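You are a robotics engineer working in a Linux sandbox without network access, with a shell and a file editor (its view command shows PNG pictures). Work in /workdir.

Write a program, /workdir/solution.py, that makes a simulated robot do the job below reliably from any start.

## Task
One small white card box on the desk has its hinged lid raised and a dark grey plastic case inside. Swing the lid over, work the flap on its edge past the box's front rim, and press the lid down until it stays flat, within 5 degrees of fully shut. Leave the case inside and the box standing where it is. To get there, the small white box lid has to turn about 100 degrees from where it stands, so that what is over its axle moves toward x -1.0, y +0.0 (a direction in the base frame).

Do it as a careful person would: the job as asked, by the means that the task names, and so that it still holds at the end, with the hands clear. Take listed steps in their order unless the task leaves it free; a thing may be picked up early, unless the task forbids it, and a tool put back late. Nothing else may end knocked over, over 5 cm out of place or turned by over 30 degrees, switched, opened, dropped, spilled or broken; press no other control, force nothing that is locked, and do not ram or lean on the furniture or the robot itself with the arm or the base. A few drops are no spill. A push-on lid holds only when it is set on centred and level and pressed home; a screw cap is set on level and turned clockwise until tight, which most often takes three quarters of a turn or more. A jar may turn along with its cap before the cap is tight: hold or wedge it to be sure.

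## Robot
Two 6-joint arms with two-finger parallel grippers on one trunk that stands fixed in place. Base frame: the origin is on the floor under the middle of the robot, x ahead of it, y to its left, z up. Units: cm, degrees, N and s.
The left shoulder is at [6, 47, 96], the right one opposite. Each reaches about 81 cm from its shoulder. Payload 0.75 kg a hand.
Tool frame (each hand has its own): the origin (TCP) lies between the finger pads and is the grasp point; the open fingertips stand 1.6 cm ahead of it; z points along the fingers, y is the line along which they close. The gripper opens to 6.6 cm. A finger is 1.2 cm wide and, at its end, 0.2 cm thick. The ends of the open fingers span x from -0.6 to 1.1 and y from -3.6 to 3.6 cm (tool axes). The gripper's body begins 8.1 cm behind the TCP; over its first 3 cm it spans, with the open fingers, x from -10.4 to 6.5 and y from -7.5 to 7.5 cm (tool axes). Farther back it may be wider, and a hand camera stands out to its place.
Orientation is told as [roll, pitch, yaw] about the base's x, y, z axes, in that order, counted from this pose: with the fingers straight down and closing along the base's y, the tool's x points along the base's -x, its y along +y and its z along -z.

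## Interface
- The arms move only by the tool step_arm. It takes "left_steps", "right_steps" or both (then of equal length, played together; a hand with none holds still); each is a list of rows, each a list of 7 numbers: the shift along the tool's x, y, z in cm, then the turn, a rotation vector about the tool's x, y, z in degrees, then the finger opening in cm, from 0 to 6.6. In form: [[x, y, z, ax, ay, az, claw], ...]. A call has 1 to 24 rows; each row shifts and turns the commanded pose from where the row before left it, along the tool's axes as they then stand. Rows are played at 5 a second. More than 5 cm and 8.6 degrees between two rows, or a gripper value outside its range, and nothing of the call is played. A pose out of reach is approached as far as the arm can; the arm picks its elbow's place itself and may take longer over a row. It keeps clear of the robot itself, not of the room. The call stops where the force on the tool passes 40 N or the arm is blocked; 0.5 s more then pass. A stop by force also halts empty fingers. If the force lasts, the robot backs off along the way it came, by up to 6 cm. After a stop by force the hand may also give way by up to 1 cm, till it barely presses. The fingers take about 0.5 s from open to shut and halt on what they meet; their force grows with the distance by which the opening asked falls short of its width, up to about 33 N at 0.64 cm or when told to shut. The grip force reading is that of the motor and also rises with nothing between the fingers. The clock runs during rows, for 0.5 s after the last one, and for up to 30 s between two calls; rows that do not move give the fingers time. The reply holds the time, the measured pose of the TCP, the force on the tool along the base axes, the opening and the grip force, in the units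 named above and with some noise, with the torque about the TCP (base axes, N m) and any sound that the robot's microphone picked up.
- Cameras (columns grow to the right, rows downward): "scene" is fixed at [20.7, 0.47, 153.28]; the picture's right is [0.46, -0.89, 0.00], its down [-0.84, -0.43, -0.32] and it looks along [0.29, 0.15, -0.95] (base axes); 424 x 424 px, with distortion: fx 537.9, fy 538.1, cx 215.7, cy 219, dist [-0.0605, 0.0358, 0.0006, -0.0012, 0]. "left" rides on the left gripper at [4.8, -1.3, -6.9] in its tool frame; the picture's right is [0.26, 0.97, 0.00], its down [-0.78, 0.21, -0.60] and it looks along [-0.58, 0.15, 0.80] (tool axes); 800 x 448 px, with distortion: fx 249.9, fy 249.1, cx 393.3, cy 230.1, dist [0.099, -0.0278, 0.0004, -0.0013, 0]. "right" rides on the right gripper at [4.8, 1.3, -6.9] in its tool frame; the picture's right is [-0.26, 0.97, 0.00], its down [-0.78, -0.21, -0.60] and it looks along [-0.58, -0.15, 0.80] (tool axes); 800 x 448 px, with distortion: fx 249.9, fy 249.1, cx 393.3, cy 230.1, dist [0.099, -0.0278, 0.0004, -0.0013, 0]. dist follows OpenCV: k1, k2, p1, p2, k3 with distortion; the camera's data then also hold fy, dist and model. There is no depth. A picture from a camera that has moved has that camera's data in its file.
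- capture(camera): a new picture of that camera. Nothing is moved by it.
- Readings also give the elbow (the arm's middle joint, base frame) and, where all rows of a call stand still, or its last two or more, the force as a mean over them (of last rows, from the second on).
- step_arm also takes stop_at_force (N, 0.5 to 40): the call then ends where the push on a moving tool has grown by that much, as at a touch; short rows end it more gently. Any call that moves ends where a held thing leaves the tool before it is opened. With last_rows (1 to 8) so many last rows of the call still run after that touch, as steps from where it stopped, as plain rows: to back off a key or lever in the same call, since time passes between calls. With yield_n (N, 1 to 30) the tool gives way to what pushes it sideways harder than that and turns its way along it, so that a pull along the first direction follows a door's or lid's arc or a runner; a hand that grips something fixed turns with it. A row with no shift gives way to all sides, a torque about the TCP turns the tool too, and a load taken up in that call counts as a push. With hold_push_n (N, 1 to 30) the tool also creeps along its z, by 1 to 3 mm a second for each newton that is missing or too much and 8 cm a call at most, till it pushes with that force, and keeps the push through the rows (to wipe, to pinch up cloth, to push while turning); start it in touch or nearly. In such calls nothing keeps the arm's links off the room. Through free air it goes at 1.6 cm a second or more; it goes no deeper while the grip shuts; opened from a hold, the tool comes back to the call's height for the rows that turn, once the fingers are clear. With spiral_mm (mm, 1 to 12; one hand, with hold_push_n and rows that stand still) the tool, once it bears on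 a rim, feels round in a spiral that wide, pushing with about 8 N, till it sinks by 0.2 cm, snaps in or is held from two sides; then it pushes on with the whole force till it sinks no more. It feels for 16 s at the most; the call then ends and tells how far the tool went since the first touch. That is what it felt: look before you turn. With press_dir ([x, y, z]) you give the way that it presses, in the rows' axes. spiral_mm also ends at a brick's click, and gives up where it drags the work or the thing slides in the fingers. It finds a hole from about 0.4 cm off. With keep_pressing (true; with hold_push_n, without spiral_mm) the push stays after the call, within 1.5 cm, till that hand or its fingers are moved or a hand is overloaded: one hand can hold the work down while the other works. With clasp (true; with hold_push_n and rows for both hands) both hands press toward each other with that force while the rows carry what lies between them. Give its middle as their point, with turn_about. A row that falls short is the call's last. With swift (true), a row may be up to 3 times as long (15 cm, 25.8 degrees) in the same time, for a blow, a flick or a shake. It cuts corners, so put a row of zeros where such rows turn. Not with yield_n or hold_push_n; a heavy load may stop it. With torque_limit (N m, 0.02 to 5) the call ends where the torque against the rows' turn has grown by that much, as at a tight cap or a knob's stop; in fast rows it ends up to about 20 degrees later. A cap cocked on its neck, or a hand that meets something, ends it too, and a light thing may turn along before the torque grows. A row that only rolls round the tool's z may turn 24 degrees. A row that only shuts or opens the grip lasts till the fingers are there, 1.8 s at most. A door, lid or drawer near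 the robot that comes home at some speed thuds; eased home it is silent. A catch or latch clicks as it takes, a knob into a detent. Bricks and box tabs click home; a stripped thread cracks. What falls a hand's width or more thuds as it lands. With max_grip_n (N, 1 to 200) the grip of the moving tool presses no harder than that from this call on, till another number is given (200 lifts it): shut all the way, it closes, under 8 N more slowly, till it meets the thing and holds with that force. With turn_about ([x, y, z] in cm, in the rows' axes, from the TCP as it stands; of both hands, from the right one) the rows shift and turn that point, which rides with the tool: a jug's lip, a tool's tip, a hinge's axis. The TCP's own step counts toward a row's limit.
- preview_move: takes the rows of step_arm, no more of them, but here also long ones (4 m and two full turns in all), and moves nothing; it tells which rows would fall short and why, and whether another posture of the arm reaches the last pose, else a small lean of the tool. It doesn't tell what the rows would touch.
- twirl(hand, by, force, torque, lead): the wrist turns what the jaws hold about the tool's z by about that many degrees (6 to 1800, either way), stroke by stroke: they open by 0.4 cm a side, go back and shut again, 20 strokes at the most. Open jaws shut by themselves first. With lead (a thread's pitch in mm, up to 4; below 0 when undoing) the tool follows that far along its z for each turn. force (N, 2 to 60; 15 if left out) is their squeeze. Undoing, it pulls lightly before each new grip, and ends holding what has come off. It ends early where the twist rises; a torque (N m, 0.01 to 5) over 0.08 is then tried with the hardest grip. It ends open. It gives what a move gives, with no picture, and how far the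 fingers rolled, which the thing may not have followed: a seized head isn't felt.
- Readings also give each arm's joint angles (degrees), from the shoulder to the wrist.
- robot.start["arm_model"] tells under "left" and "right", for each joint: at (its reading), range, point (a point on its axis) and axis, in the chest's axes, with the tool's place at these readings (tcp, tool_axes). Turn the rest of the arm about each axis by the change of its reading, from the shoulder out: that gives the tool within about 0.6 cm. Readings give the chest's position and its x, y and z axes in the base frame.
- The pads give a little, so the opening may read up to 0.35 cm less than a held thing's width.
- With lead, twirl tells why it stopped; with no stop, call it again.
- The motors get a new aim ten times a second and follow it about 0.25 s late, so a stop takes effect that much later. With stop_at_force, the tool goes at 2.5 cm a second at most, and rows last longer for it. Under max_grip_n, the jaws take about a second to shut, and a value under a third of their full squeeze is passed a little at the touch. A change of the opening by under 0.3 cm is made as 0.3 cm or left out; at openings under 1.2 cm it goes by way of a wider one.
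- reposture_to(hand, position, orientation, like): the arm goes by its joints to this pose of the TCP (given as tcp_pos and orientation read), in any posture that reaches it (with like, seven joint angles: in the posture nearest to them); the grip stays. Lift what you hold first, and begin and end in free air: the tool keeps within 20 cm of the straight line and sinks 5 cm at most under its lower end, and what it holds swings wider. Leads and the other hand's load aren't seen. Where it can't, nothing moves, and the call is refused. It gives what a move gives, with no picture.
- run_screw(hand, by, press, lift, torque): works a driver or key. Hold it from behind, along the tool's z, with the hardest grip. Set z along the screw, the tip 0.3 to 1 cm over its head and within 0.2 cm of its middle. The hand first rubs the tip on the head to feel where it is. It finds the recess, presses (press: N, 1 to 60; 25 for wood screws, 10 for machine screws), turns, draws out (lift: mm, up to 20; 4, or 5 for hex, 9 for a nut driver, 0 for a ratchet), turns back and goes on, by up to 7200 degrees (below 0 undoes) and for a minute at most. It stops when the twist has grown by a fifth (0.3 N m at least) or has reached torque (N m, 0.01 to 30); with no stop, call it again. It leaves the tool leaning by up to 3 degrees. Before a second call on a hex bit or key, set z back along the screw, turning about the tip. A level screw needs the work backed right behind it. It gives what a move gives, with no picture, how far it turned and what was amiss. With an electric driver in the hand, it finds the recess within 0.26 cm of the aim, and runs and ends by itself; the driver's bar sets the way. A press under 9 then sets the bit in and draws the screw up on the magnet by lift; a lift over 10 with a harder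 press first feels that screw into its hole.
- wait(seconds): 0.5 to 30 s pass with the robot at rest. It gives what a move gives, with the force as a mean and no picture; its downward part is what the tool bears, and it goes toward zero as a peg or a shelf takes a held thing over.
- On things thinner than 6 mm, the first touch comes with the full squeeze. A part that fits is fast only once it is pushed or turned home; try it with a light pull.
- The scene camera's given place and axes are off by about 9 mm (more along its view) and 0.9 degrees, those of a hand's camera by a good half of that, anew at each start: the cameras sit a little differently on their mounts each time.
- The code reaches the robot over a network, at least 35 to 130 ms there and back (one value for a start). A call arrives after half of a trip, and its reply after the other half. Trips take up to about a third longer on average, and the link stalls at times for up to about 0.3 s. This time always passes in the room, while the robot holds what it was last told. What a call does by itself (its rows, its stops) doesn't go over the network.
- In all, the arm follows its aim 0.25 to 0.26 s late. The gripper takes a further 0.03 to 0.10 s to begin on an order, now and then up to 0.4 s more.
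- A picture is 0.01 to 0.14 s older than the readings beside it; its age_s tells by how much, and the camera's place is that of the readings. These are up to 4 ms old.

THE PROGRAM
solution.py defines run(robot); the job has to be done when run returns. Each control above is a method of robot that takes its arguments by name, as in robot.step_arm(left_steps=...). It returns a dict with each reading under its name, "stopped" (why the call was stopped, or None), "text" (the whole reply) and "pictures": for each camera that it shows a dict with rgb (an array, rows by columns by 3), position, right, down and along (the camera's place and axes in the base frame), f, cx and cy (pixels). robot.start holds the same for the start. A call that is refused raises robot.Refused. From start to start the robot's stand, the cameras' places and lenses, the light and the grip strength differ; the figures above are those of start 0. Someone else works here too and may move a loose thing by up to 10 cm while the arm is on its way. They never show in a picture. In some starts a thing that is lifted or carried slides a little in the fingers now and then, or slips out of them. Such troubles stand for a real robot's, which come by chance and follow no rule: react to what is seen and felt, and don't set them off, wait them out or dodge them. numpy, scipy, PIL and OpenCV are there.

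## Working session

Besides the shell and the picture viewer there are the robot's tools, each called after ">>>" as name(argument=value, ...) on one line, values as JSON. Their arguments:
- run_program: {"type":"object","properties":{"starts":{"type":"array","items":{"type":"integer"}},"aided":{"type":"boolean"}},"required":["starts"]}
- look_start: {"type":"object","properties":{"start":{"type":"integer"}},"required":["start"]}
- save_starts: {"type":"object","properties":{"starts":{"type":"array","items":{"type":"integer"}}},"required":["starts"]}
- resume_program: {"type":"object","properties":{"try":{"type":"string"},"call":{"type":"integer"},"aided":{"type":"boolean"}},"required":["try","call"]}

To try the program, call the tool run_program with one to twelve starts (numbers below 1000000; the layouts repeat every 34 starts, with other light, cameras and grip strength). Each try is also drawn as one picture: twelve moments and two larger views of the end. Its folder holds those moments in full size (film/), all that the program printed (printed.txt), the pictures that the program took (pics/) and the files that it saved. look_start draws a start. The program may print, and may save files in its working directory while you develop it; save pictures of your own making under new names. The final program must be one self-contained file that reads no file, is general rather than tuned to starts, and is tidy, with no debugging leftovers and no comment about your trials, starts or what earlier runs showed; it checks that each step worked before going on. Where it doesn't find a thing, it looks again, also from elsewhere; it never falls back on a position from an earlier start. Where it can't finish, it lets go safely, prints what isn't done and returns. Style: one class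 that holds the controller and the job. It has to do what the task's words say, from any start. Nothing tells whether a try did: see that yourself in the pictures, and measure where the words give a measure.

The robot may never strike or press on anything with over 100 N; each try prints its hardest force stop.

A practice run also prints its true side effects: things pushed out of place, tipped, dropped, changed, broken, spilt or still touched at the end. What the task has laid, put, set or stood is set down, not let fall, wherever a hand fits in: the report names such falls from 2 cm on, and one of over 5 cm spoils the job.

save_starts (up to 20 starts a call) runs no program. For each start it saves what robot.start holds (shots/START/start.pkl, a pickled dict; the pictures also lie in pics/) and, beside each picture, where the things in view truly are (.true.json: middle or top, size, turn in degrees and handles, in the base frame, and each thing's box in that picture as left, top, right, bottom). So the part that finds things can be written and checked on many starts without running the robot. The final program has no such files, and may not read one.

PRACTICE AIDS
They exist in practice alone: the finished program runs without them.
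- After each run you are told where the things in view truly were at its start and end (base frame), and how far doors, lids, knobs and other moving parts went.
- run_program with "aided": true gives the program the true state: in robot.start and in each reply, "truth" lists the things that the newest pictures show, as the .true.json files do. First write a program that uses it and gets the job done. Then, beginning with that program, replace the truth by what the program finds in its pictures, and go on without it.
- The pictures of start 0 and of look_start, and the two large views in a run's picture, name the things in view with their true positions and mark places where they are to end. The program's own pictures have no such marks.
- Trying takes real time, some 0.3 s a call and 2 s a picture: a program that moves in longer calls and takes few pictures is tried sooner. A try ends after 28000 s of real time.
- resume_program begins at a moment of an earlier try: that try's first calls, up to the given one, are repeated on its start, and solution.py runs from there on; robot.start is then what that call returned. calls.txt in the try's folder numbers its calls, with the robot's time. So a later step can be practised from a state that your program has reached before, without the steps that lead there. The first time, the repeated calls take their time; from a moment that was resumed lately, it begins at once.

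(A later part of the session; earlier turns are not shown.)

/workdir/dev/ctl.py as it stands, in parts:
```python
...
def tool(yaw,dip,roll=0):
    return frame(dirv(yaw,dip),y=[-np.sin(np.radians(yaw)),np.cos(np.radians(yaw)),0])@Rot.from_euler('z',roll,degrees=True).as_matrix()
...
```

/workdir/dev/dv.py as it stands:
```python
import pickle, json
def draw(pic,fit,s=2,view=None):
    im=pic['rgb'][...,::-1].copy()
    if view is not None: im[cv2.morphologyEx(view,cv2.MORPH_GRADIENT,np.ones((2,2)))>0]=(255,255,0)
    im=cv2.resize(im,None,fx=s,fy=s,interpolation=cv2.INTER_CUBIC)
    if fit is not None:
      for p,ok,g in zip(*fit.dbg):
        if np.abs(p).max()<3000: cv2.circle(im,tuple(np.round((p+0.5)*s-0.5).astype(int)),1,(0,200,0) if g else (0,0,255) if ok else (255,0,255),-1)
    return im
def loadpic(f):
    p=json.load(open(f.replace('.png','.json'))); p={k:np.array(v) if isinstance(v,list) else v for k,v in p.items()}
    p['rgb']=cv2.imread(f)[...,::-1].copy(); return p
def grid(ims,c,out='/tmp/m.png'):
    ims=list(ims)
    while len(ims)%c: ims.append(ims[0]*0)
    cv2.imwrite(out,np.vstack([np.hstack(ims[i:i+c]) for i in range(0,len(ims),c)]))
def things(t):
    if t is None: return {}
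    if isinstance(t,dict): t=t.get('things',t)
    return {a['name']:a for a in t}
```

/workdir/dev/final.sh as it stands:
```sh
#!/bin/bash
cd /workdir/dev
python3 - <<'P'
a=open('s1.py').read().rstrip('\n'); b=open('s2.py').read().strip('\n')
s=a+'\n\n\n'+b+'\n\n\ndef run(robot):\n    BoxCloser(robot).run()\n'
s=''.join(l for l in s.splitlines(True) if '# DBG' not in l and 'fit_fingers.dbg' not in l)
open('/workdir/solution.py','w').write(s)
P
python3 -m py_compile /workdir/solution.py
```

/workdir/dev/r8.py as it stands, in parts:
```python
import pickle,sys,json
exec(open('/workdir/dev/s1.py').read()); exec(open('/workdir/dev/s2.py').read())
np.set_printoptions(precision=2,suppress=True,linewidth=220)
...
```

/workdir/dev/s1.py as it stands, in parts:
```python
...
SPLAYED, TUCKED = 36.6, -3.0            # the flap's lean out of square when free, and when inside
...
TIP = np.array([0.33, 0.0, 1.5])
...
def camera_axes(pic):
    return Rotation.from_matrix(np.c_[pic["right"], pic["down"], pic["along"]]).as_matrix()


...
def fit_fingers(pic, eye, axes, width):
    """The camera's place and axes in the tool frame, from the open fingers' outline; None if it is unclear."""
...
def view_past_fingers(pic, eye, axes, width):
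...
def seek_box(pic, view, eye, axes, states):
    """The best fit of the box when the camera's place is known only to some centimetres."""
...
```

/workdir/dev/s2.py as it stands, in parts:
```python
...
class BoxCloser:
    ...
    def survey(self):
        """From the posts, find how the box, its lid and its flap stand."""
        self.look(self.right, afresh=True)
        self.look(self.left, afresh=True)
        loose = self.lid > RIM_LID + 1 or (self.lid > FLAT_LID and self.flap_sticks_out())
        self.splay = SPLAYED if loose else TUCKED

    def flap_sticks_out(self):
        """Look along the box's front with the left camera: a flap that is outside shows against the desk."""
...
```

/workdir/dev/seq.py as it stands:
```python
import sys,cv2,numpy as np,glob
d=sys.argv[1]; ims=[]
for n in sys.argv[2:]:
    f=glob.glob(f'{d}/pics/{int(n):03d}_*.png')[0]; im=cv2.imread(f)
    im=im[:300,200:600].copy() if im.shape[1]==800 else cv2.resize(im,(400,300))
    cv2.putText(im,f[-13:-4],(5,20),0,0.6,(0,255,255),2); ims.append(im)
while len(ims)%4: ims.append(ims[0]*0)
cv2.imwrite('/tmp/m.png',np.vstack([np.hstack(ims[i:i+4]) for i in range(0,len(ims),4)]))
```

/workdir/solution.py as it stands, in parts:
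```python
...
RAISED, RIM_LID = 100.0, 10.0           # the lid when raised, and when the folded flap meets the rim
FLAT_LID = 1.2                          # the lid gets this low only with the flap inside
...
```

```bash
cd /workdir && python3 dev/seq.py runs/046_start5112 39 42 44 46 49 51 53 55 58 67 75 84 87 89 91 94 97 99 101 104 && cp /tmp/m.png /tmp/m1.png; cat dev/post.py; cat runs/046_start5112/printed.txt
```

```text
import sys,glob,os
exec(open(os.environ.get('S1','/workdir/dev/s1.py')).read()); exec(open('/workdir/dev/dv.py').read())
np.set_printoptions(precision=2,suppress=True,linewidth=220)
d=sys.argv[1]; box=np.array(eval(sys.argv[2]),float)
def P(n): return loadpic(glob.glob(f'{d}/pics/{n:03d}_right.png')[0])
eye0=np.array([4.8,1.3,-6.9]); cam0=Rotation.from_matrix(np.c_[[-0.26,0.97,0],[-0.78,-0.21,-0.6],[-0.58,-0.15,0.8]]).as_matrix()
p=P(5); E,C=fit_fingers({**p,'rgb':np.maximum(p['rgb'],P(0)['rgb'])},eye0,cam0,6.59); print('mount',E)
NAIL=finger_point(CORNER,1,1.1); prev=None; ims=[]
for a in sys.argv[3:]:
    n,lids,splays=a.split('/'); pic=P(int(n)); states=list(itertools.product(eval(lids+','),eval(splays+',')))
    view=view_past_fingers(pic,E,C,1.1); tool=camera_axes(pic)@cam0.T; tip=pic['position']+tool@(TIP-eye0)
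    if prev is None: tp,ta=tip-box,tool
    else: tp,ta=prev[0]+tip-prev[2],prev[1]@prev[3].T@tool
    e,ax=tp+ta@(E-TIP),ta@C
    f=seek_box(pic,view,e,ax,states) if prev is None else fit_box(pic,view,[(e,ax,*s) for s in states],[0.4,0.4,0.4,0.5,0.5,2,3,5],16)
    s=seek_box(pic,view,e,ax,states)
    def nail(f): t=f.axes@C.T; return f.eye+t@(NAIL-E)
    print(n,'expected',tp+ta@(NAIL-TIP),'fit',nail(f),'lid %.1f sp %.0f'%(f.lid,f.splay),f.hits,f.shown,'%.2f %d'%(f.share,f.score),'yaw %.1f'%heading(tool@C@f.axes.T),'| seek',nail(s),'%.1f %.2f %d'%(s.lid,s.share,s.score))
    t=f.axes@C.T; prev=(f.eye-t@(E-TIP),t,tip,tool)
    im=draw(pic,f,2,view)[:500,400:1200].copy(); cv2.putText(im,n,(5,20),0,0.7,(0,255,255),2); ims.append(im)
grid(ims[-6:],2)
The box is shut: its flap is inside and its lid 0.0 degrees from flat.
```

View /tmp/m1.png

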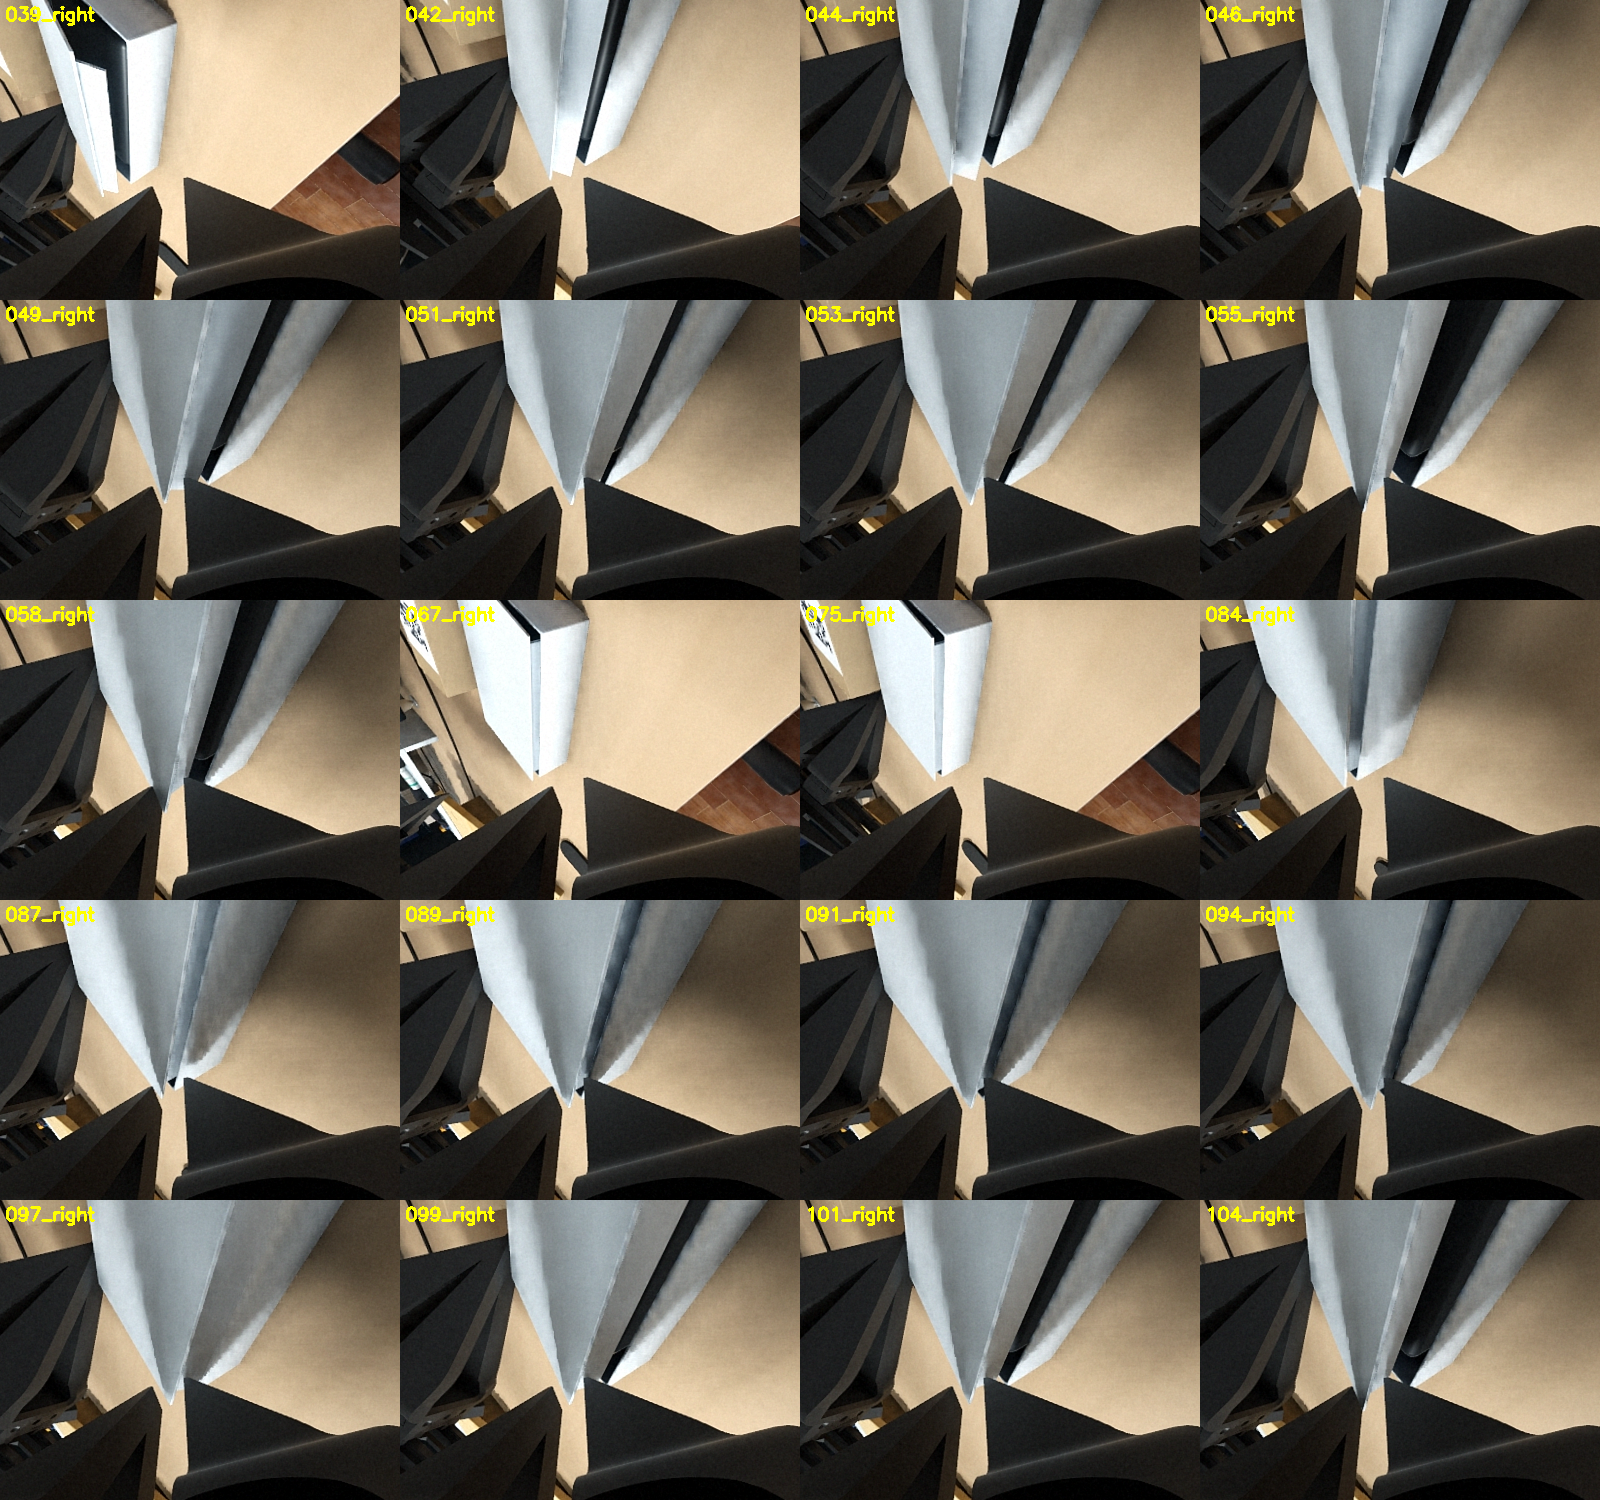

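```bash
cd /workdir && cat dev/dv.py | head -40; cat > /tmp/a.py <<'E'
import sys,glob,os
exec(open('/workdir/dev/s1.py').read()); exec(open('/workdir/dev/dv.py').read())
np.set_printoptions(precision=2,suppress=True,linewidth=220)
d='/workdir/runs/046_start5112'; box=np.array([50.6,6,70.6])
def P(n,s='right'): return loadpic(glob.glob(f'{d}/pics/{n:03d}_{s}.png')[0])
eye0=np.array([4.8,1.3,-6.9]); cam0=Rotation.from_matrix(np.c_[[-0.26,0.97,0],[-0.78,-0.21,-0.6],[-0.58,-0.15,0.8]]).as_matrix()
p=P(5); E,C=fit_fingers({**p,'rgb':np.maximum(p['rgb'],P(0)['rgb'])},eye0,cam0,6.59); print('mount',E)
ims=[]
for n in (67,115):
    pic=P(n); view=view_past_fingers(pic,E,C,1.1); tool=camera_axes(pic)@cam0.T; tip=pic['position']+tool@(TIP-eye0)
    e,ax=tip-box+tool@(E-TIP),tool@C
    for st in ([(6,-3)],[(6,36)],[(13,-15)],[(15,-15)],[(17,-15)],[(19,-15)],[(l,-15) for l in (0,4,9,14,19,25,33)]):
        f=seek_box(pic,view,e,ax,st)
        print(n,st[:2],'lid %.1f sp %.0f'%(f.lid,f.splay),f.hits,'%.2f %d'%(f.share,f.score),f.eye)
        if st in ([(6,-3)],[(17,-15)]): ims.append(draw(pic,f,2,view)[:500,400:1200].copy())
grid(ims,2)
E
python3 /tmp/a.py
```

```text
import pickle, json
def draw(pic,fit,s=2,view=None):
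    im=pic['rgb'][...,::-1].copy()
    if view is not None: im[cv2.morphologyEx(view,cv2.MORPH_GRADIENT,np.ones((2,2)))>0]=(255,255,0)
    im=cv2.resize(im,None,fx=s,fy=s,interpolation=cv2.INTER_CUBIC)
    if fit is not None:
      for p,ok,g in zip(*fit.dbg):
        if np.abs(p).max()<3000: cv2.circle(im,tuple(np.round((p+0.5)*s-0.5).astype(int)),1,(0,200,0) if g else (0,0,255) if ok else (255,0,255),-1)
    return im
def loadpic(f):
    p=json.load(open(f.replace('.png','.json'))); p={k:np.array(v) if isinstance(v,list) else v for k,v in p.items()}
    p['rgb']=cv2.imread(f)[...,::-1].copy(); return p
def grid(ims,c,out='/tmp/m.png'):
    ims=list(ims)
    while len(ims)%c: ims.append(ims[0]*0)
    cv2.imwrite(out,np.vstack([np.hstack(ims[i:i+c]) for i in range(0,len(ims),c)]))
def things(t):
    if t is None: return {}
    if isinstance(t,dict): t=t.get('things',t)
    return {a['name']:a for a in t}
mount [ 4.26  1.81 -6.34]
67 [(6, -3)] lid 5.3 sp -3 [65. 72.  2.] 0.97 273 [-12.01 -10.89   9.92]
67 [(6, 36)] lid 5.3 sp 36 [62. 71.  2.] 0.96 264 [-12.02 -10.88   9.92]
67 [(13, -15)] lid 5.3 sp -15 [69. 70.  0.] 0.97 274 [-12.03 -10.85   9.89]
67 [(15, -15)] lid 13.1 sp -15 [107.  33.  37.] 0.79 307 [-12.05 -10.83  10.  ]
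67 [(17, -15)] lid 13.1 sp -15 [106.  33.  37.] 0.79 305 [-12.05 -10.83  10.  ]
67 [(19, -15)] lid 13.2 sp -15 [106.  33.  37.] 0.79 305 [-12.05 -10.83  10.  ]
67 [(0, -15), (4, -15)] lid 5.3 sp -15 [69. 70.  1.] 0.98 277 [-12.03 -10.85   9.91]
115 [(6, -3)] lid 5.4 sp -3 [68. 66.  2.] 0.98 269 [-11.41 -11.18   9.8 ]
115 [(6, 36)] lid 5.4 sp 35 [65. 65.  3.] 0.96 261 [-11.41 -11.17   9.79]
115 [(13, -15)] lid 12.9 sp -16 [105.  32.  35.] 0.79 297 [-11.43 -11.15   9.87]
115 [(15, -15)] lid 13.0 sp -16 [105.  33.  35.] 0.79 300 [-11.43 -11.15   9.87]
115 [(17, -15)] lid 13.0 sp -15 [106.  33.  34.] 0.79 300 [-11.42 -11.16   9.87]
115 [(19, -15)] lid 13.0 sp -15 [106.  32.  34.] 0.79 297 [-11.42 -11.16   9.87]
115 [(0, -15), (4, -15)] lid 5.5 sp -15 [69. 66.  0.] 0.96 265 [-11.42 -11.16   9.79]
```

```bash
cd /workdir && cat dev/dbg.py dev/x3.py dev/x8.py; ls -d runs/04[1-4]_* | tr '\n' ' '; f=$(ls -d runs/043_start3066); sed -n 1,200p $f/printed.txt | cut -c1-170 | sed -n 18,30p; nproc
```

```text
_fit_box=fit_box; CUR=[None]
def fit_box(*a):
    f=_fit_box(*a); self=CUR[0]; self.n+=1; f.n=self.n; f.args=a
    return f
class Dbg(BoxCloser):
    def __init__(self,robot):
        CUR[0]=self; me=self
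        class R:
            def __getattr__(s,k): return getattr(robot,k)
            def capture(s,camera):
                d=robot.capture(camera=camera); me.T=things(d.get('truth')); me.cam=camera; me.desk.append(int(desk_colour(d['pictures'][camera]).min())); return d
        self.desk=[]; super().__init__(R())
    def keep(self,f):
        a=f.args; pickle.dump(({k:v for k,v in a[0].items()},a[1]>0.5,*a[2:],{k:v for k,v in self.T.items() if 'white' in k},self.cam,self.stage),open(f'fit_{f.n:03d}.pkl','wb'))
    n=0; T={}; SAVE=True
    def capture(self,camera):
        self.desk=[]; return super().capture(camera)
    def tell(self):
        T=self.T; b=T.get('small white box',{});l=T.get('small white box lid',{});f=T.get('small white box tuck flap',{})
        return f"TRUE {b.get('centre')} {b.get('yaw')} lid {l.get('now')} splay {-f.get('now',np.nan)}" if T else ''
    def out(self,*a):
        with open('log.txt','a') as f: print(*a,file=f)
    def find_box(self,camera):
        r=super().find_box(camera); self.out(camera,r,None if self.place is None else self.place.round(1),round(self.yaw,1),self.tell()); return r
    def look(self,hand,*a,**k):
        pt=self.NAIL if hand is self.right else CORNER
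        p0=self.where(hand,pt)[0]; n0=self.n; err=None
        try: super().look(hand,*a,**k)
        except RuntimeError as e: err=e
        r=err is None; f=self.lastfit; p=self.where(hand,pt)[0]; self.keep(f)
        d=(p-on_lid(f.lid,*FOLD,p[1]))@turn([0,f.lid+f.splay,0])
        self.out(f"  #{f.n} {hand.name[0]}",'ok ' if r else 'BAD',f"lid {f.lid:.1f} sp {f.splay:.0f}",f.hits.astype(int),f.shown.astype(int),'at',p.round(2),'d',(p-p0).round(2),'s %.2f o %.2f'%(-d[2],-d[0]) if abs(d[0])<1 and hand is self.right else '','skew',turn_vector(hand.skew).round(1),'fits',self.n-n0,self.desk,self.tell())
        if err: raise err
        return f
    def travel(self,hand,*a,**k):
        j0=self.joints(hand); up,dn=hand.lag_up.copy(),hand.lag_down.copy()
        r=super().travel(hand,*a,**k)
        with open('joints.jsonl','a') as f: print(json.dumps(dict(h=hand.name,t=self.reading['t'],j0=j0.tolist(),j=self.joints(hand).tolist(),o=hand.order_joints.tolist(),up=up.tolist(),dn=dn.tolist(),stage=self.stage)),file=f)
        return r
    def move(self,hand,*places,point=TIP,**k):
        r=super().move(hand,*places,point=point,**k)
        snd=[l for l in self.reading['text'].split('\n') if any(w in l.lower() for w in('sound','heard','click','micro'))]
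        self.out(f"t={self.reading['t']:.1f} {hand.name[0]} ->",np.round(places[-1],2),'err',(self.where(hand,point)[0]-places[-1]).round(2),self.reading['stopped'] or '',snd or '',('L',self.where(self.left)[0].round(2)) if self.stage=='tuck_flap' else '')
        return r
    def choose_stance(self,hand,*a):
        super().choose_stance(hand,*a); k=[i for i,a in enumerate(hand.stances) if a is hand.stance][0]; self.out('stance',hand.name,k)
        if k: print(hand.name,'stance',k,end='; ')
    def far_corner(self):
        r=super().far_corner(); self.out('corner',r.round(3)); return r
    stage=''
def _wrap(name):
    def f(self,*a,**k):
        self.stage=name; self.out('==',name); r=getattr(BoxCloser,name)(self,*a,**k)
        if name in('tuck_flap','survey','lift_lid','swing_lid'): print(name[:5],'' if r is None else r,f'{self.lid:.1f}/{self.splay:.0f}',self.T and '(%s/%s)'%(self.T.get('small white box lid',{}).get('now'),self.T.get('small white box tuck flap',{}).get('now')) or '',end='; ')
        return r
    setattr(Dbg,name,f)
for _n in 'search take_posts survey swing_lid back_box tuck_flap press_lid return_to_posts withdraw'.split(): _wrap(_n)

def run(robot):
    Dbg(robot).run()

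class Faulty(Dbg):
    done=set()
    def once(self,k):
        if k in self.done: return False
        self.done.add(k); return True
    def push_flap(self,*a):
        super().push_flap(*a)
        if a[1]<5.8 and self.once('c'): raise RuntimeError('fault c')
    def look(self,hand,*a,**k):
        f=super().look(hand,*a,**k)
        if self.stage=='press_lid' and a and self.once('d'): raise RuntimeError('fault d')
        return f
def run(robot):
    y=[t for t in things(robot.start['truth']).values() if t['name']=='small white box'][0]['centre'][1]
    (Faulty if y<5 else Dbg)(robot).run()
runs/041_start1001 runs/041_start1002 runs/041_start2006 runs/041_start2049 runs/041_start2052 runs/041_start77 runs/042_start1001 runs/042_start1002 runs/042_start2009 runs/043_start3060 runs/043_start3063 runs/043_start3066 runs/043_start3069 runs/043_start3072 runs/043_start3094 runs/043_start3097 runs/043_start3100 runs/043_start3103 runs/043_start3106 runs/044_start1001 runs/044_start1002 runs/044_start2049 runs/044_start3063 runs/044_start3066 runs/044_start3106 2
```

```bash
cd /workdir && cat > /tmp/b.py <<'E'
import glob,pickle,numpy as np
out=[]
for f in sorted(glob.glob('/workdir/runs/*/**/fit_*.pkl',recursive=True)):
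    try: a=pickle.load(open(f,'rb'))
    except Exception as e: continue
    if len(a)==8 and a[-1] in('survey','take_posts') and a[-2]=='right' and a[-3]:
        T=a[-3]; l=T.get('small white box lid',{}).get('now'); s=T.get('small white box tuck flap',{}).get('now')
        if l is not None and l<90: out.append((f,l,s,a[-1],a[2][0][2],a[2][0][3]))
pickle.dump(out,open('/tmp/surv.pkl','wb'))
print(len(out), sum(o[1]<1 for o in out), sum(1<=o[1]<8 and (o[2] is None or o[2]>-15) for o in out))
for o in out:
    if not(o[1]<8 and (o[2] is None or o[2]>-15)) or abs(o[4]-o[1])>2: print(o[0][14:],o[1],o[2],o[3],round(o[4],1),round(o[5]))
E
python3 /tmp/b.py
```

```text
600 188 205
015_start0/fit_012.pkl 17.0 -36.9 take_posts 20.0 36
015_start0/fit_013.pkl 17.0 -36.9 take_posts 17.2 37
015_start0/fit_016.pkl 17.0 -36.9 survey 0 38
015_start0/fit_026.pkl 7.5 4.7 take_posts 11.0 -21
015_start0/fit_030.pkl 7.5 4.7 survey 0 -21
015_start1/fit_014.pkl 15.8 -36.9 take_posts 19.8 28
015_start1/fit_015.pkl 15.8 -36.9 take_posts 16.0 29
015_start1/fit_018.pkl 15.8 -36.9 survey 0 30
015_start1/fit_032.pkl 9.3 -36.9 take_posts 9.0 1
015_start1/fit_033.pkl 9.3 -36.9 take_posts 9.4 1
015_start1/fit_036.pkl 9.3 -36.9 survey 0 1
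015_start3/fit_012.pkl 17.7 -36.9 take_posts 20.9 34
015_start3/fit_013.pkl 17.7 -36.9 take_posts 18.1 35
015_start3/fit_016.pkl 17.7 -36.9 survey 0 36
015_start3/fit_025.pkl 9.3 -36.8 take_posts 13.2 6
015_start3/fit_026.pkl 9.3 -36.8 take_posts 9.9 6
015_start3/fit_029.pkl 9.3 -36.8 survey 0 6
016_start0/fit_032.pkl 21.8 -36.8 survey 12.1 -2
016_start0/fit_033.pkl 21.8 -36.8 survey 9.9 -1
016_start0/fit_034.pkl 21.8 -36.8 survey 0 -2
016_start0/fit_035.pkl 21.8 -36.8 survey 22.2 -2
016_start0/fit_036.pkl 21.8 -36.8 survey 0 -3
016_start0/fit_053.pkl 28.2 -37.3 survey 18.3 37
016_start0/fit_054.pkl 28.2 -37.3 survey 18.0 37
016_start0/fit_055.pkl 28.2 -37.3 survey 0 37
016_start0/fit_076.pkl 25.7 -36.8 survey 17.2 37
016_start0/fit_077.pkl 25.7 -36.8 survey 16.2 37
016_start0/fit_078.pkl 25.7 -36.8 survey 0 37
016_start0/fit_099.pkl 27.9 -36.8 survey 17.1 37
016_start0/fit_100.pkl 27.9 -36.8 survey 18.1 37
016_start0/fit_101.pkl 27.9 -36.8 survey 0 37
016_start0/fit_104.pkl 27.9 -36.8 take_posts 27.1 37
016_start0/fit_105.pkl 27.9 -36.8 take_posts 24.9 34
016_start0/fit_106.pkl 27.9 -36.8 take_posts 24.9 33
016_start0/fit_107.pkl 27.9 -36.8 take_posts 24.5 31
016_start0/fit_110.pkl 27.9 -36.8 survey 24.5 30
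016_start0/fit_111.pkl 27.9 -36.8 survey 24.3 29
016_start0/fit_112.pkl 27.9 -36.8 survey 0 29
016_start1/fit_017.pkl 21.0 -36.9 take_posts 21.2 37
016_start1/fit_018.pkl 21.0 -36.9 take_posts 21.2 37
016_start1/fit_021.pkl 21.0 -36.9 survey 21.2 37
016_start1/fit_022.pkl 21.0 -36.9 survey 21.3 37
016_start1/fit_023.pkl 21.0 -36.9 survey 0 36
016_start1/fit_040.pkl 26.4 -36.8 survey 10.5 37
016_start1/fit_041.pkl 26.4 -36.8 survey 17.7 37
016_start1/fit_042.pkl 26.4 -36.8 survey 0 37
016_start1/fit_067.pkl 23.4 -36.8 survey 14.3 37
016_start1/fit_068.pkl 23.4 -36.8 survey 12.7 37
016_start1/fit_069.pkl 23.4 -36.8 survey 0 37
016_start1/fit_089.pkl 21.4 -36.8 survey 12.2 -1
016_start1/fit_090.pkl 21.4 -36.8 survey 11.9 -1
016_start1/fit_091.pkl 21.4 -36.8 survey 0 -1
016_start3/fit_030.pkl 23.4 -36.8 survey 24.3 37
016_start3/fit_031.pkl 23.4 -36.8 survey 23.7 36
016_start3/fit_032.pkl 23.4 -36.8 survey 0 36
016_start3/fit_054.pkl 25.5 -36.8 survey 11.6 -2
016_start3/fit_055.pkl 25.5 -36.8 survey 11.7 -3
016_start3/fit_056.pkl 25.5 -36.8 survey 0 -2
016_start3/fit_079.pkl 20.1 -36.8 survey 20.0 6
016_start3/fit_080.pkl 20.1 -36.8 survey 18.6 6
016_start3/fit_081.pkl 20.1 -36.8 survey 0 7
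018_start6/fit_025.pkl 3.2 2.6 survey 12.1 -2
018_start6/fit_027.pkl 3.2 2.6 survey 0 -2
018_start6/fit_046.pkl -0.0 -0.2 survey -2.2 37
019_start10/fit_029.pkl 6.7 4.4 survey 13.0 -20
019_start10/fit_031.pkl 6.7 4.4 survey 0 -20
019_start8/fit_024.pkl 5.8 4.1 survey 17.6 -20
019_start8/fit_026.pkl 5.8 4.1 survey 0 -20
019_start9/fit_024.pkl 5.7 4.0 survey 13.1 -20
019_start9/fit_026.pkl 5.7 4.0 survey 0 -20
020_start11/fit_038.pkl 8.0 -36.9 survey 9.0 40
020_start11/fit_039.pkl 8.0 -36.9 survey 8.5 40
020_start11/fit_040.pkl 8.0 -36.9 survey 9.0 40
020_start11/fit_041.pkl 8.0 -36.9 survey 8.4 40
020_start11/fit_042.pkl 8.0 -36.9 survey 9.0 40
020_start11/fit_043.pkl 8.0 -36.9 survey 8.4 40
020_start11/fit_044.pkl 8.0 -36.9 survey 9.0 40
020_start11/fit_045.pkl 8.0 -36.9 survey 8.4 40
020_start11/fit_046.pkl 8.0 -36.9 survey 0 40
020_start11/fit_071.pkl 5.2 3.8 survey 13.2 -20
020_start11/fit_073.pkl 5.2 3.8 survey 13.2 -20
020_start11/fit_075.pkl 5.2 3.8 survey 13.2 -20
020_start11/fit_077.pkl 5.2 3.8 survey 13.2 -20
020_start11/fit_079.pkl 5.2 3.8 survey 0 -20
020_start13/fit_038.pkl 3.6 -40.0 survey 4.5 40
020_start13/fit_039.pkl 3.6 -40.0 survey 4.5 40
020_start13/fit_040.pkl 3.6 -40.0 survey 4.5 40
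020_start13/fit_041.pkl 3.6 -40.0 survey 4.5 40
020_start13/fit_042.pkl 3.6 -40.0 survey 4.5 40
020_start13/fit_043.pkl 3.6 -40.0 survey 4.5 40
020_start13/fit_044.pkl 3.6 -40.0 survey 4.5 40
020_start13/fit_045.pkl 3.6 -40.0 survey 2.8 40
020_start13/fit_046.pkl 3.6 -40.0 survey 0 40
020_start13/fit_071.pkl 8.0 -36.7 survey 12.3 -20
020_start13/fit_072.pkl 8.0 -36.7 survey 12.2 -20
020_start13/fit_073.pkl 8.0 -36.7 survey 12.3 -20
020_start13/fit_074.pkl 8.0 -36.7 survey 8.7 -20
020_start13/fit_075.pkl 8.0 -36.7 survey 12.3 -20
020_start13/fit_076.pkl 8.0 -36.7 survey 8.7 -20
020_start13/fit_077.pkl 8.0 -36.7 survey 12.3 -20
020_start13/fit_078.pkl 8.0 -36.7 survey 8.7 -20
020_start13/fit_079.pkl 8.0 -36.7 survey 0 -20
020_start13/fit_104.pkl 6.6 4.4 survey 13.8 -18
020_start13/fit_106.pkl 6.6 4.4 survey 13.8 -18
020_start13/fit_108.pkl 6.6 4.4 survey 13.8 -18
020_start13/fit_110.pkl 6.6 4.4 survey 13.8 -18
020_start13/fit_112.pkl 6.6 4.4 survey 0 -18
020_start13/fit_132.pkl -0.0 -0.2 survey 2.0 -3
024_start12/fit_048.pkl 5.9 4.1 survey 15.1 -19
024_start12/fit_050.pkl 5.9 4.1 survey 15.1 -19
024_start12/fit_052.pkl 5.9 4.1 survey 15.1 -19
024_start12/fit_054.pkl 5.9 4.1 survey 15.1 -19
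024_start12/fit_056.pkl 5.9 4.1 survey 0 -19
024_start31/fit_048.pkl 3.5 2.8 survey 9.4 -18
024_start31/fit_050.pkl 3.5 2.8 survey 9.4 -18
024_start31/fit_052.pkl 3.5 2.8 survey 9.4 -18
024_start31/fit_054.pkl 3.5 2.8 survey 9.4 -18
024_start31/fit_056.pkl 3.5 2.8 survey 0 -18
024_start33/fit_049.pkl 5.9 4.1 survey 14.7 -20
024_start33/fit_051.pkl 5.9 4.1 survey 14.7 -20
024_start33/fit_053.pkl 5.9 4.1 survey 14.7 -20
024_start33/fit_055.pkl 5.9 4.1 survey 14.7 -20
024_start33/fit_057.pkl 5.9 4.1 survey 0 -19
024_start33/fit_078.pkl -0.0 -0.2 survey 3.1 -3
024_start44/fit_049.pkl 5.1 3.7 survey 14.1 -20
024_start44/fit_051.pkl 5.1 3.7 survey 14.1 -20
024_start44/fit_053.pkl 5.1 3.7 survey 14.1 -20
024_start44/fit_055.pkl 5.1 3.7 survey 14.1 -20
024_start44/fit_057.pkl 5.1 3.7 survey 0 -20
024_start48/fit_052.pkl 6.2 4.2 survey 11.7 -20
024_start48/fit_054.pkl 6.2 4.2 survey 11.7 -20
024_start48/fit_056.pkl 6.2 4.2 survey 11.7 -20
024_start48/fit_058.pkl 6.2 4.2 survey 11.7 -20
024_start48/fit_060.pkl 6.2 4.2 survey 0 -20
026_start16/fit_048.pkl 7.1 4.6 survey 13.7 -20
026_start16/fit_050.pkl 7.1 4.6 survey 13.7 -20
026_start16/fit_052.pkl 7.1 4.6 survey 13.7 -20
026_start16/fit_054.pkl 7.1 4.6 survey 13.7 -20
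026_start16/fit_056.pkl 7.1 4.6 survey 0 -19
026_start18/fit_053.pkl 6.3 4.3 survey 11.1 -20
026_start18/fit_055.pkl 6.3 4.3 survey 11.1 -20
026_start18/fit_057.pkl 6.3 4.3 survey 11.1 -20
026_start18/fit_059.pkl 6.3 4.3 survey 11.1 -20
026_start18/fit_061.pkl 6.3 4.3 survey 0 -20
026_start18/fit_081.pkl -0.0 -0.2 survey 2.6 -3
026_start19/fit_049.pkl 5.0 3.7 survey 13.9 -20
026_start19/fit_050.pkl 5.0 3.7 survey 7.5 -20
026_start19/fit_051.pkl 5.0 3.7 survey 13.9 -20
026_start19/fit_053.pkl 5.0 3.7 survey 13.9 -20
026_start19/fit_055.pkl 5.0 3.7 survey 13.9 -20
026_start19/fit_057.pkl 5.0 3.7 survey 0 -20
026_start23/fit_048.pkl 4.7 3.5 survey 15.0 -19
026_start23/fit_050.pkl 4.7 3.5 survey 15.0 -19
026_start23/fit_052.pkl 4.7 3.5 survey 15.0 -19
026_start23/fit_054.pkl 4.7 3.5 survey 15.0 -19
026_start23/fit_056.pkl 4.7 3.5 survey 0 -19
026_start23/fit_077.pkl -0.0 -0.2 survey 2.5 -3
026_start48/fit_049.pkl 5.9 4.1 survey 13.4 -20
026_start48/fit_050.pkl 5.9 4.1 survey 8.2 -20
026_start48/fit_051.pkl 5.9 4.1 survey 13.4 -20
026_start48/fit_053.pkl 5.9 4.1 survey 13.4 -20
026_start48/fit_055.pkl 5.9 4.1 survey 13.4 -20
026_start48/fit_057.pkl 5.9 4.1 survey 0 -20
026_start48/fit_077.pkl 0.3 0.1 survey 2.7 -3
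027_start34/fit_078.pkl 17.4 -40.0 take_posts 19.0 40
027_start34/fit_079.pkl 17.4 -40.0 take_posts 17.3 39
027_start34/fit_080.pkl 17.4 -40.0 take_posts 19.0 40
027_start34/fit_081.pkl 17.4 -40.0 take_posts 17.3 39
027_start34/fit_082.pkl 17.4 -40.0 take_posts 19.0 40
027_start34/fit_083.pkl 17.4 -40.0 take_posts 17.3 40
027_start34/fit_084.pkl 17.4 -40.0 take_posts 19.0 40
027_start34/fit_085.pkl 17.4 -40.0 take_posts 17.4 40
027_start34/fit_094.pkl 17.4 -40.0 survey 17.4 39
027_start34/fit_095.pkl 17.4 -40.0 survey 17.5 40
027_start34/fit_096.pkl 17.4 -40.0 survey 17.4 39
027_start34/fit_097.pkl 17.4 -40.0 survey 17.5 40
027_start34/fit_098.pkl 17.4 -40.0 survey 17.4 39
027_start34/fit_099.pkl 17.4 -40.0 survey 17.6 40
027_start34/fit_100.pkl 17.4 -40.0 survey 17.4 39
027_start34/fit_101.pkl 17.4 -40.0 survey 17.6 38
027_start34/fit_102.pkl 17.4 -40.0 survey 0 40
027_start34/fit_119.pkl 11.5 -36.9 take_posts 16.4 5
027_start34/fit_120.pkl 11.5 -36.9 take_posts 12.3 5
027_start34/fit_121.pkl 11.5 -36.9 take_posts 16.4 5
027_start34/fit_122.pkl 11.5 -36.9 take_posts 12.3 5
027_start34/fit_123.pkl 11.5 -36.9 take_posts 16.4 5
027_start34/fit_124.pkl 11.5 -36.9 take_posts 12.4 5
027_start34/fit_125.pkl 11.5 -36.9 take_posts 16.4 5
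027_start34/fit_126.pkl 11.5 -36.9 take_posts 13.1 5
027_start34/fit_135.pkl 11.5 -36.9 survey 11.9 5
027_start34/fit_136.pkl 11.5 -36.9 survey 11.8 5
027_start34/fit_137.pkl 11.5 -36.9 survey 11.9 5
027_start34/fit_138.pkl 11.5 -36.9 survey 11.8 5
027_start34/fit_139.pkl 11.5 -36.9 survey 11.9 5
027_start34/fit_140.pkl 11.5 -36.9 survey 11.8 5
027_start34/fit_141.pkl 11.5 -36.9 survey 11.9 5
027_start34/fit_142.pkl 11.5 -36.9 survey 11.8 5
027_start34/fit_143.pkl 11.5 -36.9 survey 0 5
027_start34/fit_167.pkl 1.0 0.8 survey 12.6 -20
027_start34/fit_169.pkl 1.0 0.8 survey 12.6 -20
027_start34/fit_171.pkl 1.0 0.8 survey 12.6 -20
027_start34/fit_173.pkl 1.0 0.8 survey 12.6 -20
027_start35/fit_079.pkl 14.9 -36.9 take_posts 18.3 38
027_start35/fit_080.pkl 14.9 -36.9 take_posts 15.9 38
027_start35/fit_081.pkl 14.9 -36.9 take_posts 18.3 38
027_start35/fit_082.pkl 14.9 -36.9 take_posts 16.0 38
027_start35/fit_083.pkl 14.9 -36.9 take_posts 18.3 38
027_start35/fit_084.pkl 14.9 -36.9 take_posts 16.0 38
027_start35/fit_085.pkl 14.9 -36.9 take_posts 18.3 38
027_start35/fit_086.pkl 14.9 -36.9 take_posts 16.0 38
027_start35/fit_095.pkl 14.9 -36.9 survey 15.8 38
027_start35/fit_096.pkl 14.9 -36.9 survey 14.7 39
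027_start35/fit_097.pkl 14.9 -36.9 survey 15.8 38
027_start35/fit_098.pkl 14.9 -36.9 survey 14.7 39
027_start35/fit_099.pkl 14.9 -36.9 survey 15.8 38
027_start35/fit_100.pkl 14.9 -36.9 survey 14.7 39
027_start35/fit_101.pkl 14.9 -36.9 survey 15.8 38
027_start35/fit_102.pkl 14.9 -36.9 survey 14.7 39
027_start35/fit_103.pkl 14.9 -36.9 survey 0 40
027_start35/fit_122.pkl 11.0 -36.9 take_posts 13.6 4
027_start35/fit_123.pkl 11.0 -36.9 take_posts 11.1 4
027_start35/fit_124.pkl 11.0 -36.9 take_posts 13.6 4
027_start35/fit_125.pkl 11.0 -36.9 take_posts 11.3 4
027_start35/fit_126.pkl 11.0 -36.9 take_posts 13.6 4
027_start35/fit_127.pkl 11.0 -36.9 take_posts 11.3 4
027_start35/fit_128.pkl 11.0 -36.9 take_posts 13.6 4
027_start35/fit_129.pkl 11.0 -36.9 take_posts 11.2 4
027_start35/fit_138.pkl 11.0 -36.9 survey 10.9 4
027_start35/fit_139.pkl 11.0 -36.9 survey 11.5 4
027_start35/fit_140.pkl 11.0 -36.9 survey 10.9 4
027_start35/fit_141.pkl 11.0 -36.9 survey 11.5 4
027_start35/fit_142.pkl 11.0 -36.9 survey 10.9 4
027_start35/fit_143.pkl 11.0 -36.9 survey 11.5 4
027_start35/fit_144.pkl 11.0 -36.9 survey 10.9 4
027_start35/fit_145.pkl 11.0 -36.9 survey 13.6 5
027_start35/fit_146.pkl 11.0 -36.9 survey 0 4
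027_start35/fit_169.pkl 4.8 3.6 survey 15.4 -20
027_start35/fit_171.pkl 4.8 3.6 survey 15.4 -20
027_start35/fit_173.pkl 4.8 3.6 survey 15.4 -20
027_start35/fit_175.pkl 4.8 3.6 survey 15.4 -20
027_start35/fit_177.pkl 4.8 3.6 survey 0 -20
027_start36/fit_070.pkl 17.3 -36.9 take_posts 17.8 39
027_start36/fit_071.pkl 17.3 -36.9 take_posts 19.0 40
027_start36/fit_072.pkl 17.3 -36.9 take_posts 17.8 39
027_start36/fit_073.pkl 17.3 -36.9 take_posts 17.8 39
027_start36/fit_074.pkl 17.3 -36.9 take_posts 17.8 39
027_start36/fit_075.pkl 17.3 -36.9 take_posts 17.8 39
027_start36/fit_076.pkl 17.3 -36.9 take_posts 17.8 39
027_start36/fit_077.pkl 17.3 -36.9 take_posts 17.8 39
027_start36/fit_086.pkl 17.3 -36.9 survey 17.8 39
027_start36/fit_087.pkl 17.3 -36.9 survey 17.5 39
027_start36/fit_088.pkl 17.3 -36.9 survey 17.8 39
027_start36/fit_089.pkl 17.3 -36.9 survey 17.5 39
027_start36/fit_090.pkl 17.3 -36.9 survey 17.8 39
027_start36/fit_091.pkl 17.3 -36.9 survey 17.5 40
027_start36/fit_092.pkl 17.3 -36.9 survey 17.8 39
027_start36/fit_093.pkl 17.3 -36.9 survey 17.5 40
027_start36/fit_094.pkl 17.3 -36.9 survey 0 40
027_start36/fit_111.pkl 10.5 -36.9 take_posts 14.7 6
027_start36/fit_112.pkl 10.5 -36.9 take_posts 20.7 6
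027_start36/fit_113.pkl 10.5 -36.9 take_posts 14.7 6
027_start36/fit_114.pkl 10.5 -36.9 take_posts 20.7 6
027_start36/fit_115.pkl 10.5 -36.9 take_posts 14.7 6
027_start36/fit_116.pkl 10.5 -36.9 take_posts 10.9 6
027_start36/fit_117.pkl 10.5 -36.9 take_posts 14.7 6
027_start36/fit_118.pkl 10.5 -36.9 take_posts 10.9 6
027_start36/fit_127.pkl 10.5 -36.9 survey 10.8 7
027_start36/fit_128.pkl 10.5 -36.9 survey 9.6 7
027_start36/fit_129.pkl 10.5 -36.9 survey 10.8 7
027_start36/fit_130.pkl 10.5 -36.9 survey 11.0 7
027_start36/fit_131.pkl 10.5 -36.9 survey 10.8 7
027_start36/fit_132.pkl 10.5 -36.9 survey 11.0 7
027_start36/fit_133.pkl 10.5 -36.9 survey 10.8 7
027_start36/fit_134.pkl 10.5 -36.9 survey 11.0 7
027_start36/fit_135.pkl 10.5 -36.9 survey 0 7
027_start36/fit_162.pkl 3.0 2.4 survey 15.5 -20
027_start36/fit_164.pkl 3.0 2.4 survey 15.5 -20
027_start36/fit_166.pkl 3.0 2.4 survey 15.5 -20
027_start36/fit_168.pkl 3.0 2.4 survey 15.5 -20
027_start36/fit_170.pkl 3.0 2.4 survey 0 -20
028_start77/fit_066.pkl 5.2 3.8 survey 15.0 -18
029_start40/fit_057.pkl 3.9 3.0 survey 8.6 -20
029_start71/fit_112.pkl 4.7 3.5 survey 9.0 -11
030_start71/fit_116.pkl 6.4 4.3 survey 10.7 -16
031_start34/fit_043.pkl 19.0 -36.9 take_posts 18.8 37
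031_start34/fit_059.pkl 19.0 -36.9 survey 19.1 37
031_start34/fit_094.pkl 11.2 -36.8 take_posts 11.6 3
031_start34/fit_110.pkl 11.2 -36.8 survey 11.8 4
031_start34/fit_148.pkl 1.4 1.2 survey 3.5 -20
031_start35/fit_049.pkl 20.1 -36.9 take_posts 18.7 38
031_start35/fit_069.pkl 20.1 -36.9 survey 19.9 38
031_start35/fit_092.pkl 11.2 -36.9 take_posts 11.0 6
031_start35/fit_108.pkl 11.2 -36.9 survey 11.7 6
031_start36/fit_061.pkl 18.0 -36.9 take_posts 18.9 37
031_start36/fit_077.pkl 18.0 -36.9 survey 18.2 38
031_start36/fit_105.pkl 13.5 -36.8 take_posts 15.5 3
031_start36/fit_133.pkl 13.5 -36.8 survey 14.2 4
042_start1001/fit_064.pkl 17.3 -36.9 take_posts 17.8 36
042_start1001/fit_080.pkl 17.3 -36.9 survey 17.6 35
043_start3066/fit_057.pkl 8.6 -36.6 survey 8.8 -4
043_start3100/fit_057.pkl 5.5 3.9 survey 9.8 -16
044_start1001/fit_056.pkl 13.3 -36.8 take_posts 13.5 4
044_start1001/fit_078.pkl 13.3 -36.8 survey 13.8 11
044_start1002/fit_051.pkl 12.6 -36.8 take_posts 14.7 -1
044_start1002/fit_081.pkl 12.6 -36.8 survey 12.0 5
```

```bash
cd /workdir && cat > /tmp/c.py <<'E'
import sys,pickle,hashlib,time
exec(open('/workdir/dev/s1.py').read())
from multiprocessing import Pool
S=pickle.load(open('/tmp/surv.pkl','rb')); U={}
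for f,l,s,*_ in S:
    a=pickle.load(open(f,'rb')); U[hashlib.md5(a[0]['rgb'].tobytes()).hexdigest()]=(f,l,s)
U=[u for u in U.values() if u[1]>0.8 and int(u[0][14:17])>=18]
LIDS=(0, 4, 9, 14, 19, 25, 33, 42, 52, 63, 75, 87, 100, 112)
def look(pic,view,eye,axes,states,splay):
    fit=seek_box(pic,view,eye,axes,states)
    if fit.share<0.75:
        o=seek_box(pic,view,eye,axes,[(l,splay) for l in LIDS])
        if o.score>fit.score+20 and o.share>0.6: fit=o
    return fit
ST={'A':([(14,-17)],-17),'B':([(5,SPLAYED),(14,SPLAYED)],SPLAYED),'C':([(5,SPLAYED)],SPLAYED)}
def job(u):
    a=pickle.load(open(u[0],'rb')); pic,view=a[0],a[1].astype(np.float32); eye,axes=a[2][0][:2]
    return {k:(lambda f:(f.lid,f.share))(look(pic,view,eye,axes,*v)) for k,v in ST.items()}
if __name__=='__main__':
    cv2.setNumThreads(1)
    R=Pool(2).map(job,U); pickle.dump((U,R),open('/tmp/res.pkl','wb'))
    ins=[u[2] is None or u[2]>-15 for u in U]; print(len(U),'inside',sum(ins))
    for k in ST:
        for name,sel in(('in',True),('out',False)):
            e=np.array([r[k][0]-u[1] for u,r,i in zip(U,R,ins) if i==sel]); sh=[r[k][1] for r,i in zip(R,ins) if i==sel]
            print(k,name,'n',len(e),'bad>2:',(abs(e)>2).sum(),'worst',np.round(np.sort(abs(e))[-4:],1),'min share %.2f'%min(sh))
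E
OMP_NUM_THREADS=1 OPENBLAS_NUM_THREADS=1 timeout 570 python3 /tmp/c.py
```

```text
129 inside 86
A in n 86 bad>2: 0 worst [1.  1.3 1.5 1.7] min share 0.59
A out n 43 bad>2: 10 worst [4.5 6.1 7.6 8.7] min share 0.56
B in n 86 bad>2: 0 worst [1.  1.  1.1 1.6] min share 0.60
B out n 43 bad>2: 0 worst [0.9 0.9 0.9 1.4] min share 0.73
C in n 86 bad>2: 0 worst [1.  1.  1.1 1.6] min share 0.60
C out n 43 bad>2: 4 worst [ 4.6  4.7  8.6 10.7] min share 0.76
```

```bash
cd /workdir && sed -i 's/for st in (\[(6,-3)\].*$/for st in ([(13,SPLAYED),(5,SPLAYED)],[(15,SPLAYED),(5,SPLAYED)],[(17,SPLAYED),(5,SPLAYED)]):/; /ims.append/d; /^grid/d' /tmp/a.py && python3 /tmp/a.py; cat > /tmp/d.py <<'E'
import sys,pickle,hashlib,glob
exec(open('/workdir/dev/s1.py').read())
from multiprocessing import Pool
def load(f):
    a=pickle.load(open(f,'rb')); return a[0],a[1].astype(np.float32),*a[2][0][:2]
def shut(u):
    p=load(u[0]); return [seek_box(*p,st).lid-u[1] for st in ([(0.5,TUCKED)],[(0.5,TUCKED),(5,TUCKED)])]
def left(u):
    p=load(u[0]); f=[seek_box(*p,[(u[1],s)]) for s in (-17,SPLAYED)]
    return [f[0].share,f[1].share,np.linalg.norm(f[0].eye-f[1].eye)]
if __name__=='__main__':
    cv2.setNumThreads(1); U={};L={}
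    for f in sorted(glob.glob('/workdir/runs/0[34]*/**/fit_*.pkl',recursive=True)):
        a=pickle.load(open(f,'rb'))
        if len(a)==8 and a[-1]=='survey' and a[-3]:
            l=a[-3].get('small white box lid',{}).get('now'); h=hashlib.md5(a[0]['rgb'].tobytes()).hexdigest()
            if l is None: continue
            if a[-2]=='right' and l<0.8: U[h]=(f,l)
            if a[-2]=='left' and 1<l<8: L.setdefault(h,(f,l))
    P=Pool(2); R=np.array(P.map(shut,list(U.values())[:70])); print('shut',len(R),np.sort(R,0)[-4:].round(1).T)
    R=np.array(P.map(left,list(L.values())[:70])); print('left',len(R),np.sort(R[:,:2],0)[:4].round(2).T,np.sort(R[:,2])[-5:].round(2))
E
OMP_NUM_THREADS=1 OPENBLAS_NUM_THREADS=1 timeout 500 python3 /tmp/d.py
```

```text
mount [ 4.26  1.81 -6.34]
67 [(13, 36.6), (5, 36.6)] lid 5.3 sp 36 [61. 71.  2.] 0.94 260 [-12.02 -10.89   9.93]
67 [(15, 36.6), (5, 36.6)] lid 5.3 sp 36 [61. 71.  2.] 0.94 260 [-12.02 -10.89   9.93]
67 [(17, 36.6), (5, 36.6)] lid 5.3 sp 36 [61. 71.  2.] 0.94 260 [-12.02 -10.89   9.93]
115 [(13, 36.6), (5, 36.6)] lid 5.4 sp 36 [65. 65.  3.] 0.96 261 [-11.41 -11.18   9.79]
115 [(15, 36.6), (5, 36.6)] lid 5.4 sp 36 [65. 65.  3.] 0.96 261 [-11.41 -11.18   9.79]
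115 [(17, 36.6), (5, 36.6)] lid 5.4 sp 36 [65. 65.  3.] 0.96 261 [-11.41 -11.18   9.79]
shut 30 [[0.4 0.5 0.7 0.9]
 [0.4 0.5 0.7 0.9]]
left 32 [[0.9  0.96 0.96 0.96]
 [0.81 0.83 0.89 0.94]] [0.02 0.03 0.04 0.35 1.21]
```

```bash
cd /workdir && cp dev/s2.py dev/s2_j.py && python3 - <<'E'
p='/workdir/dev/s2.py'; s=open(p).read()
old='''        self.look(self.right, afresh=True)
        self.look(self.left, afresh=True)
        loose = self.lid > RIM_LID + 1 or (self.lid > FLAT_LID and self.flap_sticks_out())
'''
new='''        # A flap that was let go has either sprung out again, or gone in and taken the lid lower.
        self.splay = SPLAYED if self.lid > FLAT_LID else TUCKED
        self.look(self.right, [self.lid, max(self.lid - RIM_LID, 0)], afresh=True)
        raised = self.lid > RIM_LID + 1
        self.look(self.left, splays=[SPLAYED if raised else TUCKED], afresh=True)
        loose = raised or (self.lid > FLAT_LID and self.flap_sticks_out())
'''
assert s.count(old)==1; open(p,'w').write(s.replace(old,new))
E
dev/final.sh; diff dev/final_v2.py solution.py; cp solution.py dev/final_v3.py; awk 'length>120' solution.py | wc -l
```

```text
666,668c666,671
<         self.look(self.right, afresh=True)
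<         self.look(self.left, afresh=True)
<         loose = self.lid > RIM_LID + 1 or (self.lid > FLAT_LID and self.flap_sticks_out())
---
>         # A flap that was let go has either sprung out again, or gone in and taken the lid lower.
>         self.splay = SPLAYED if self.lid > FLAT_LID else TUCKED
>         self.look(self.right, [self.lid, max(self.lid - RIM_LID, 0)], afresh=True)
>         raised = self.lid > RIM_LID + 1
>         self.look(self.left, splays=[SPLAYED if raised else TUCKED], afresh=True)
>         loose = raised or (self.lid > FLAT_LID and self.flap_sticks_out())
0
```

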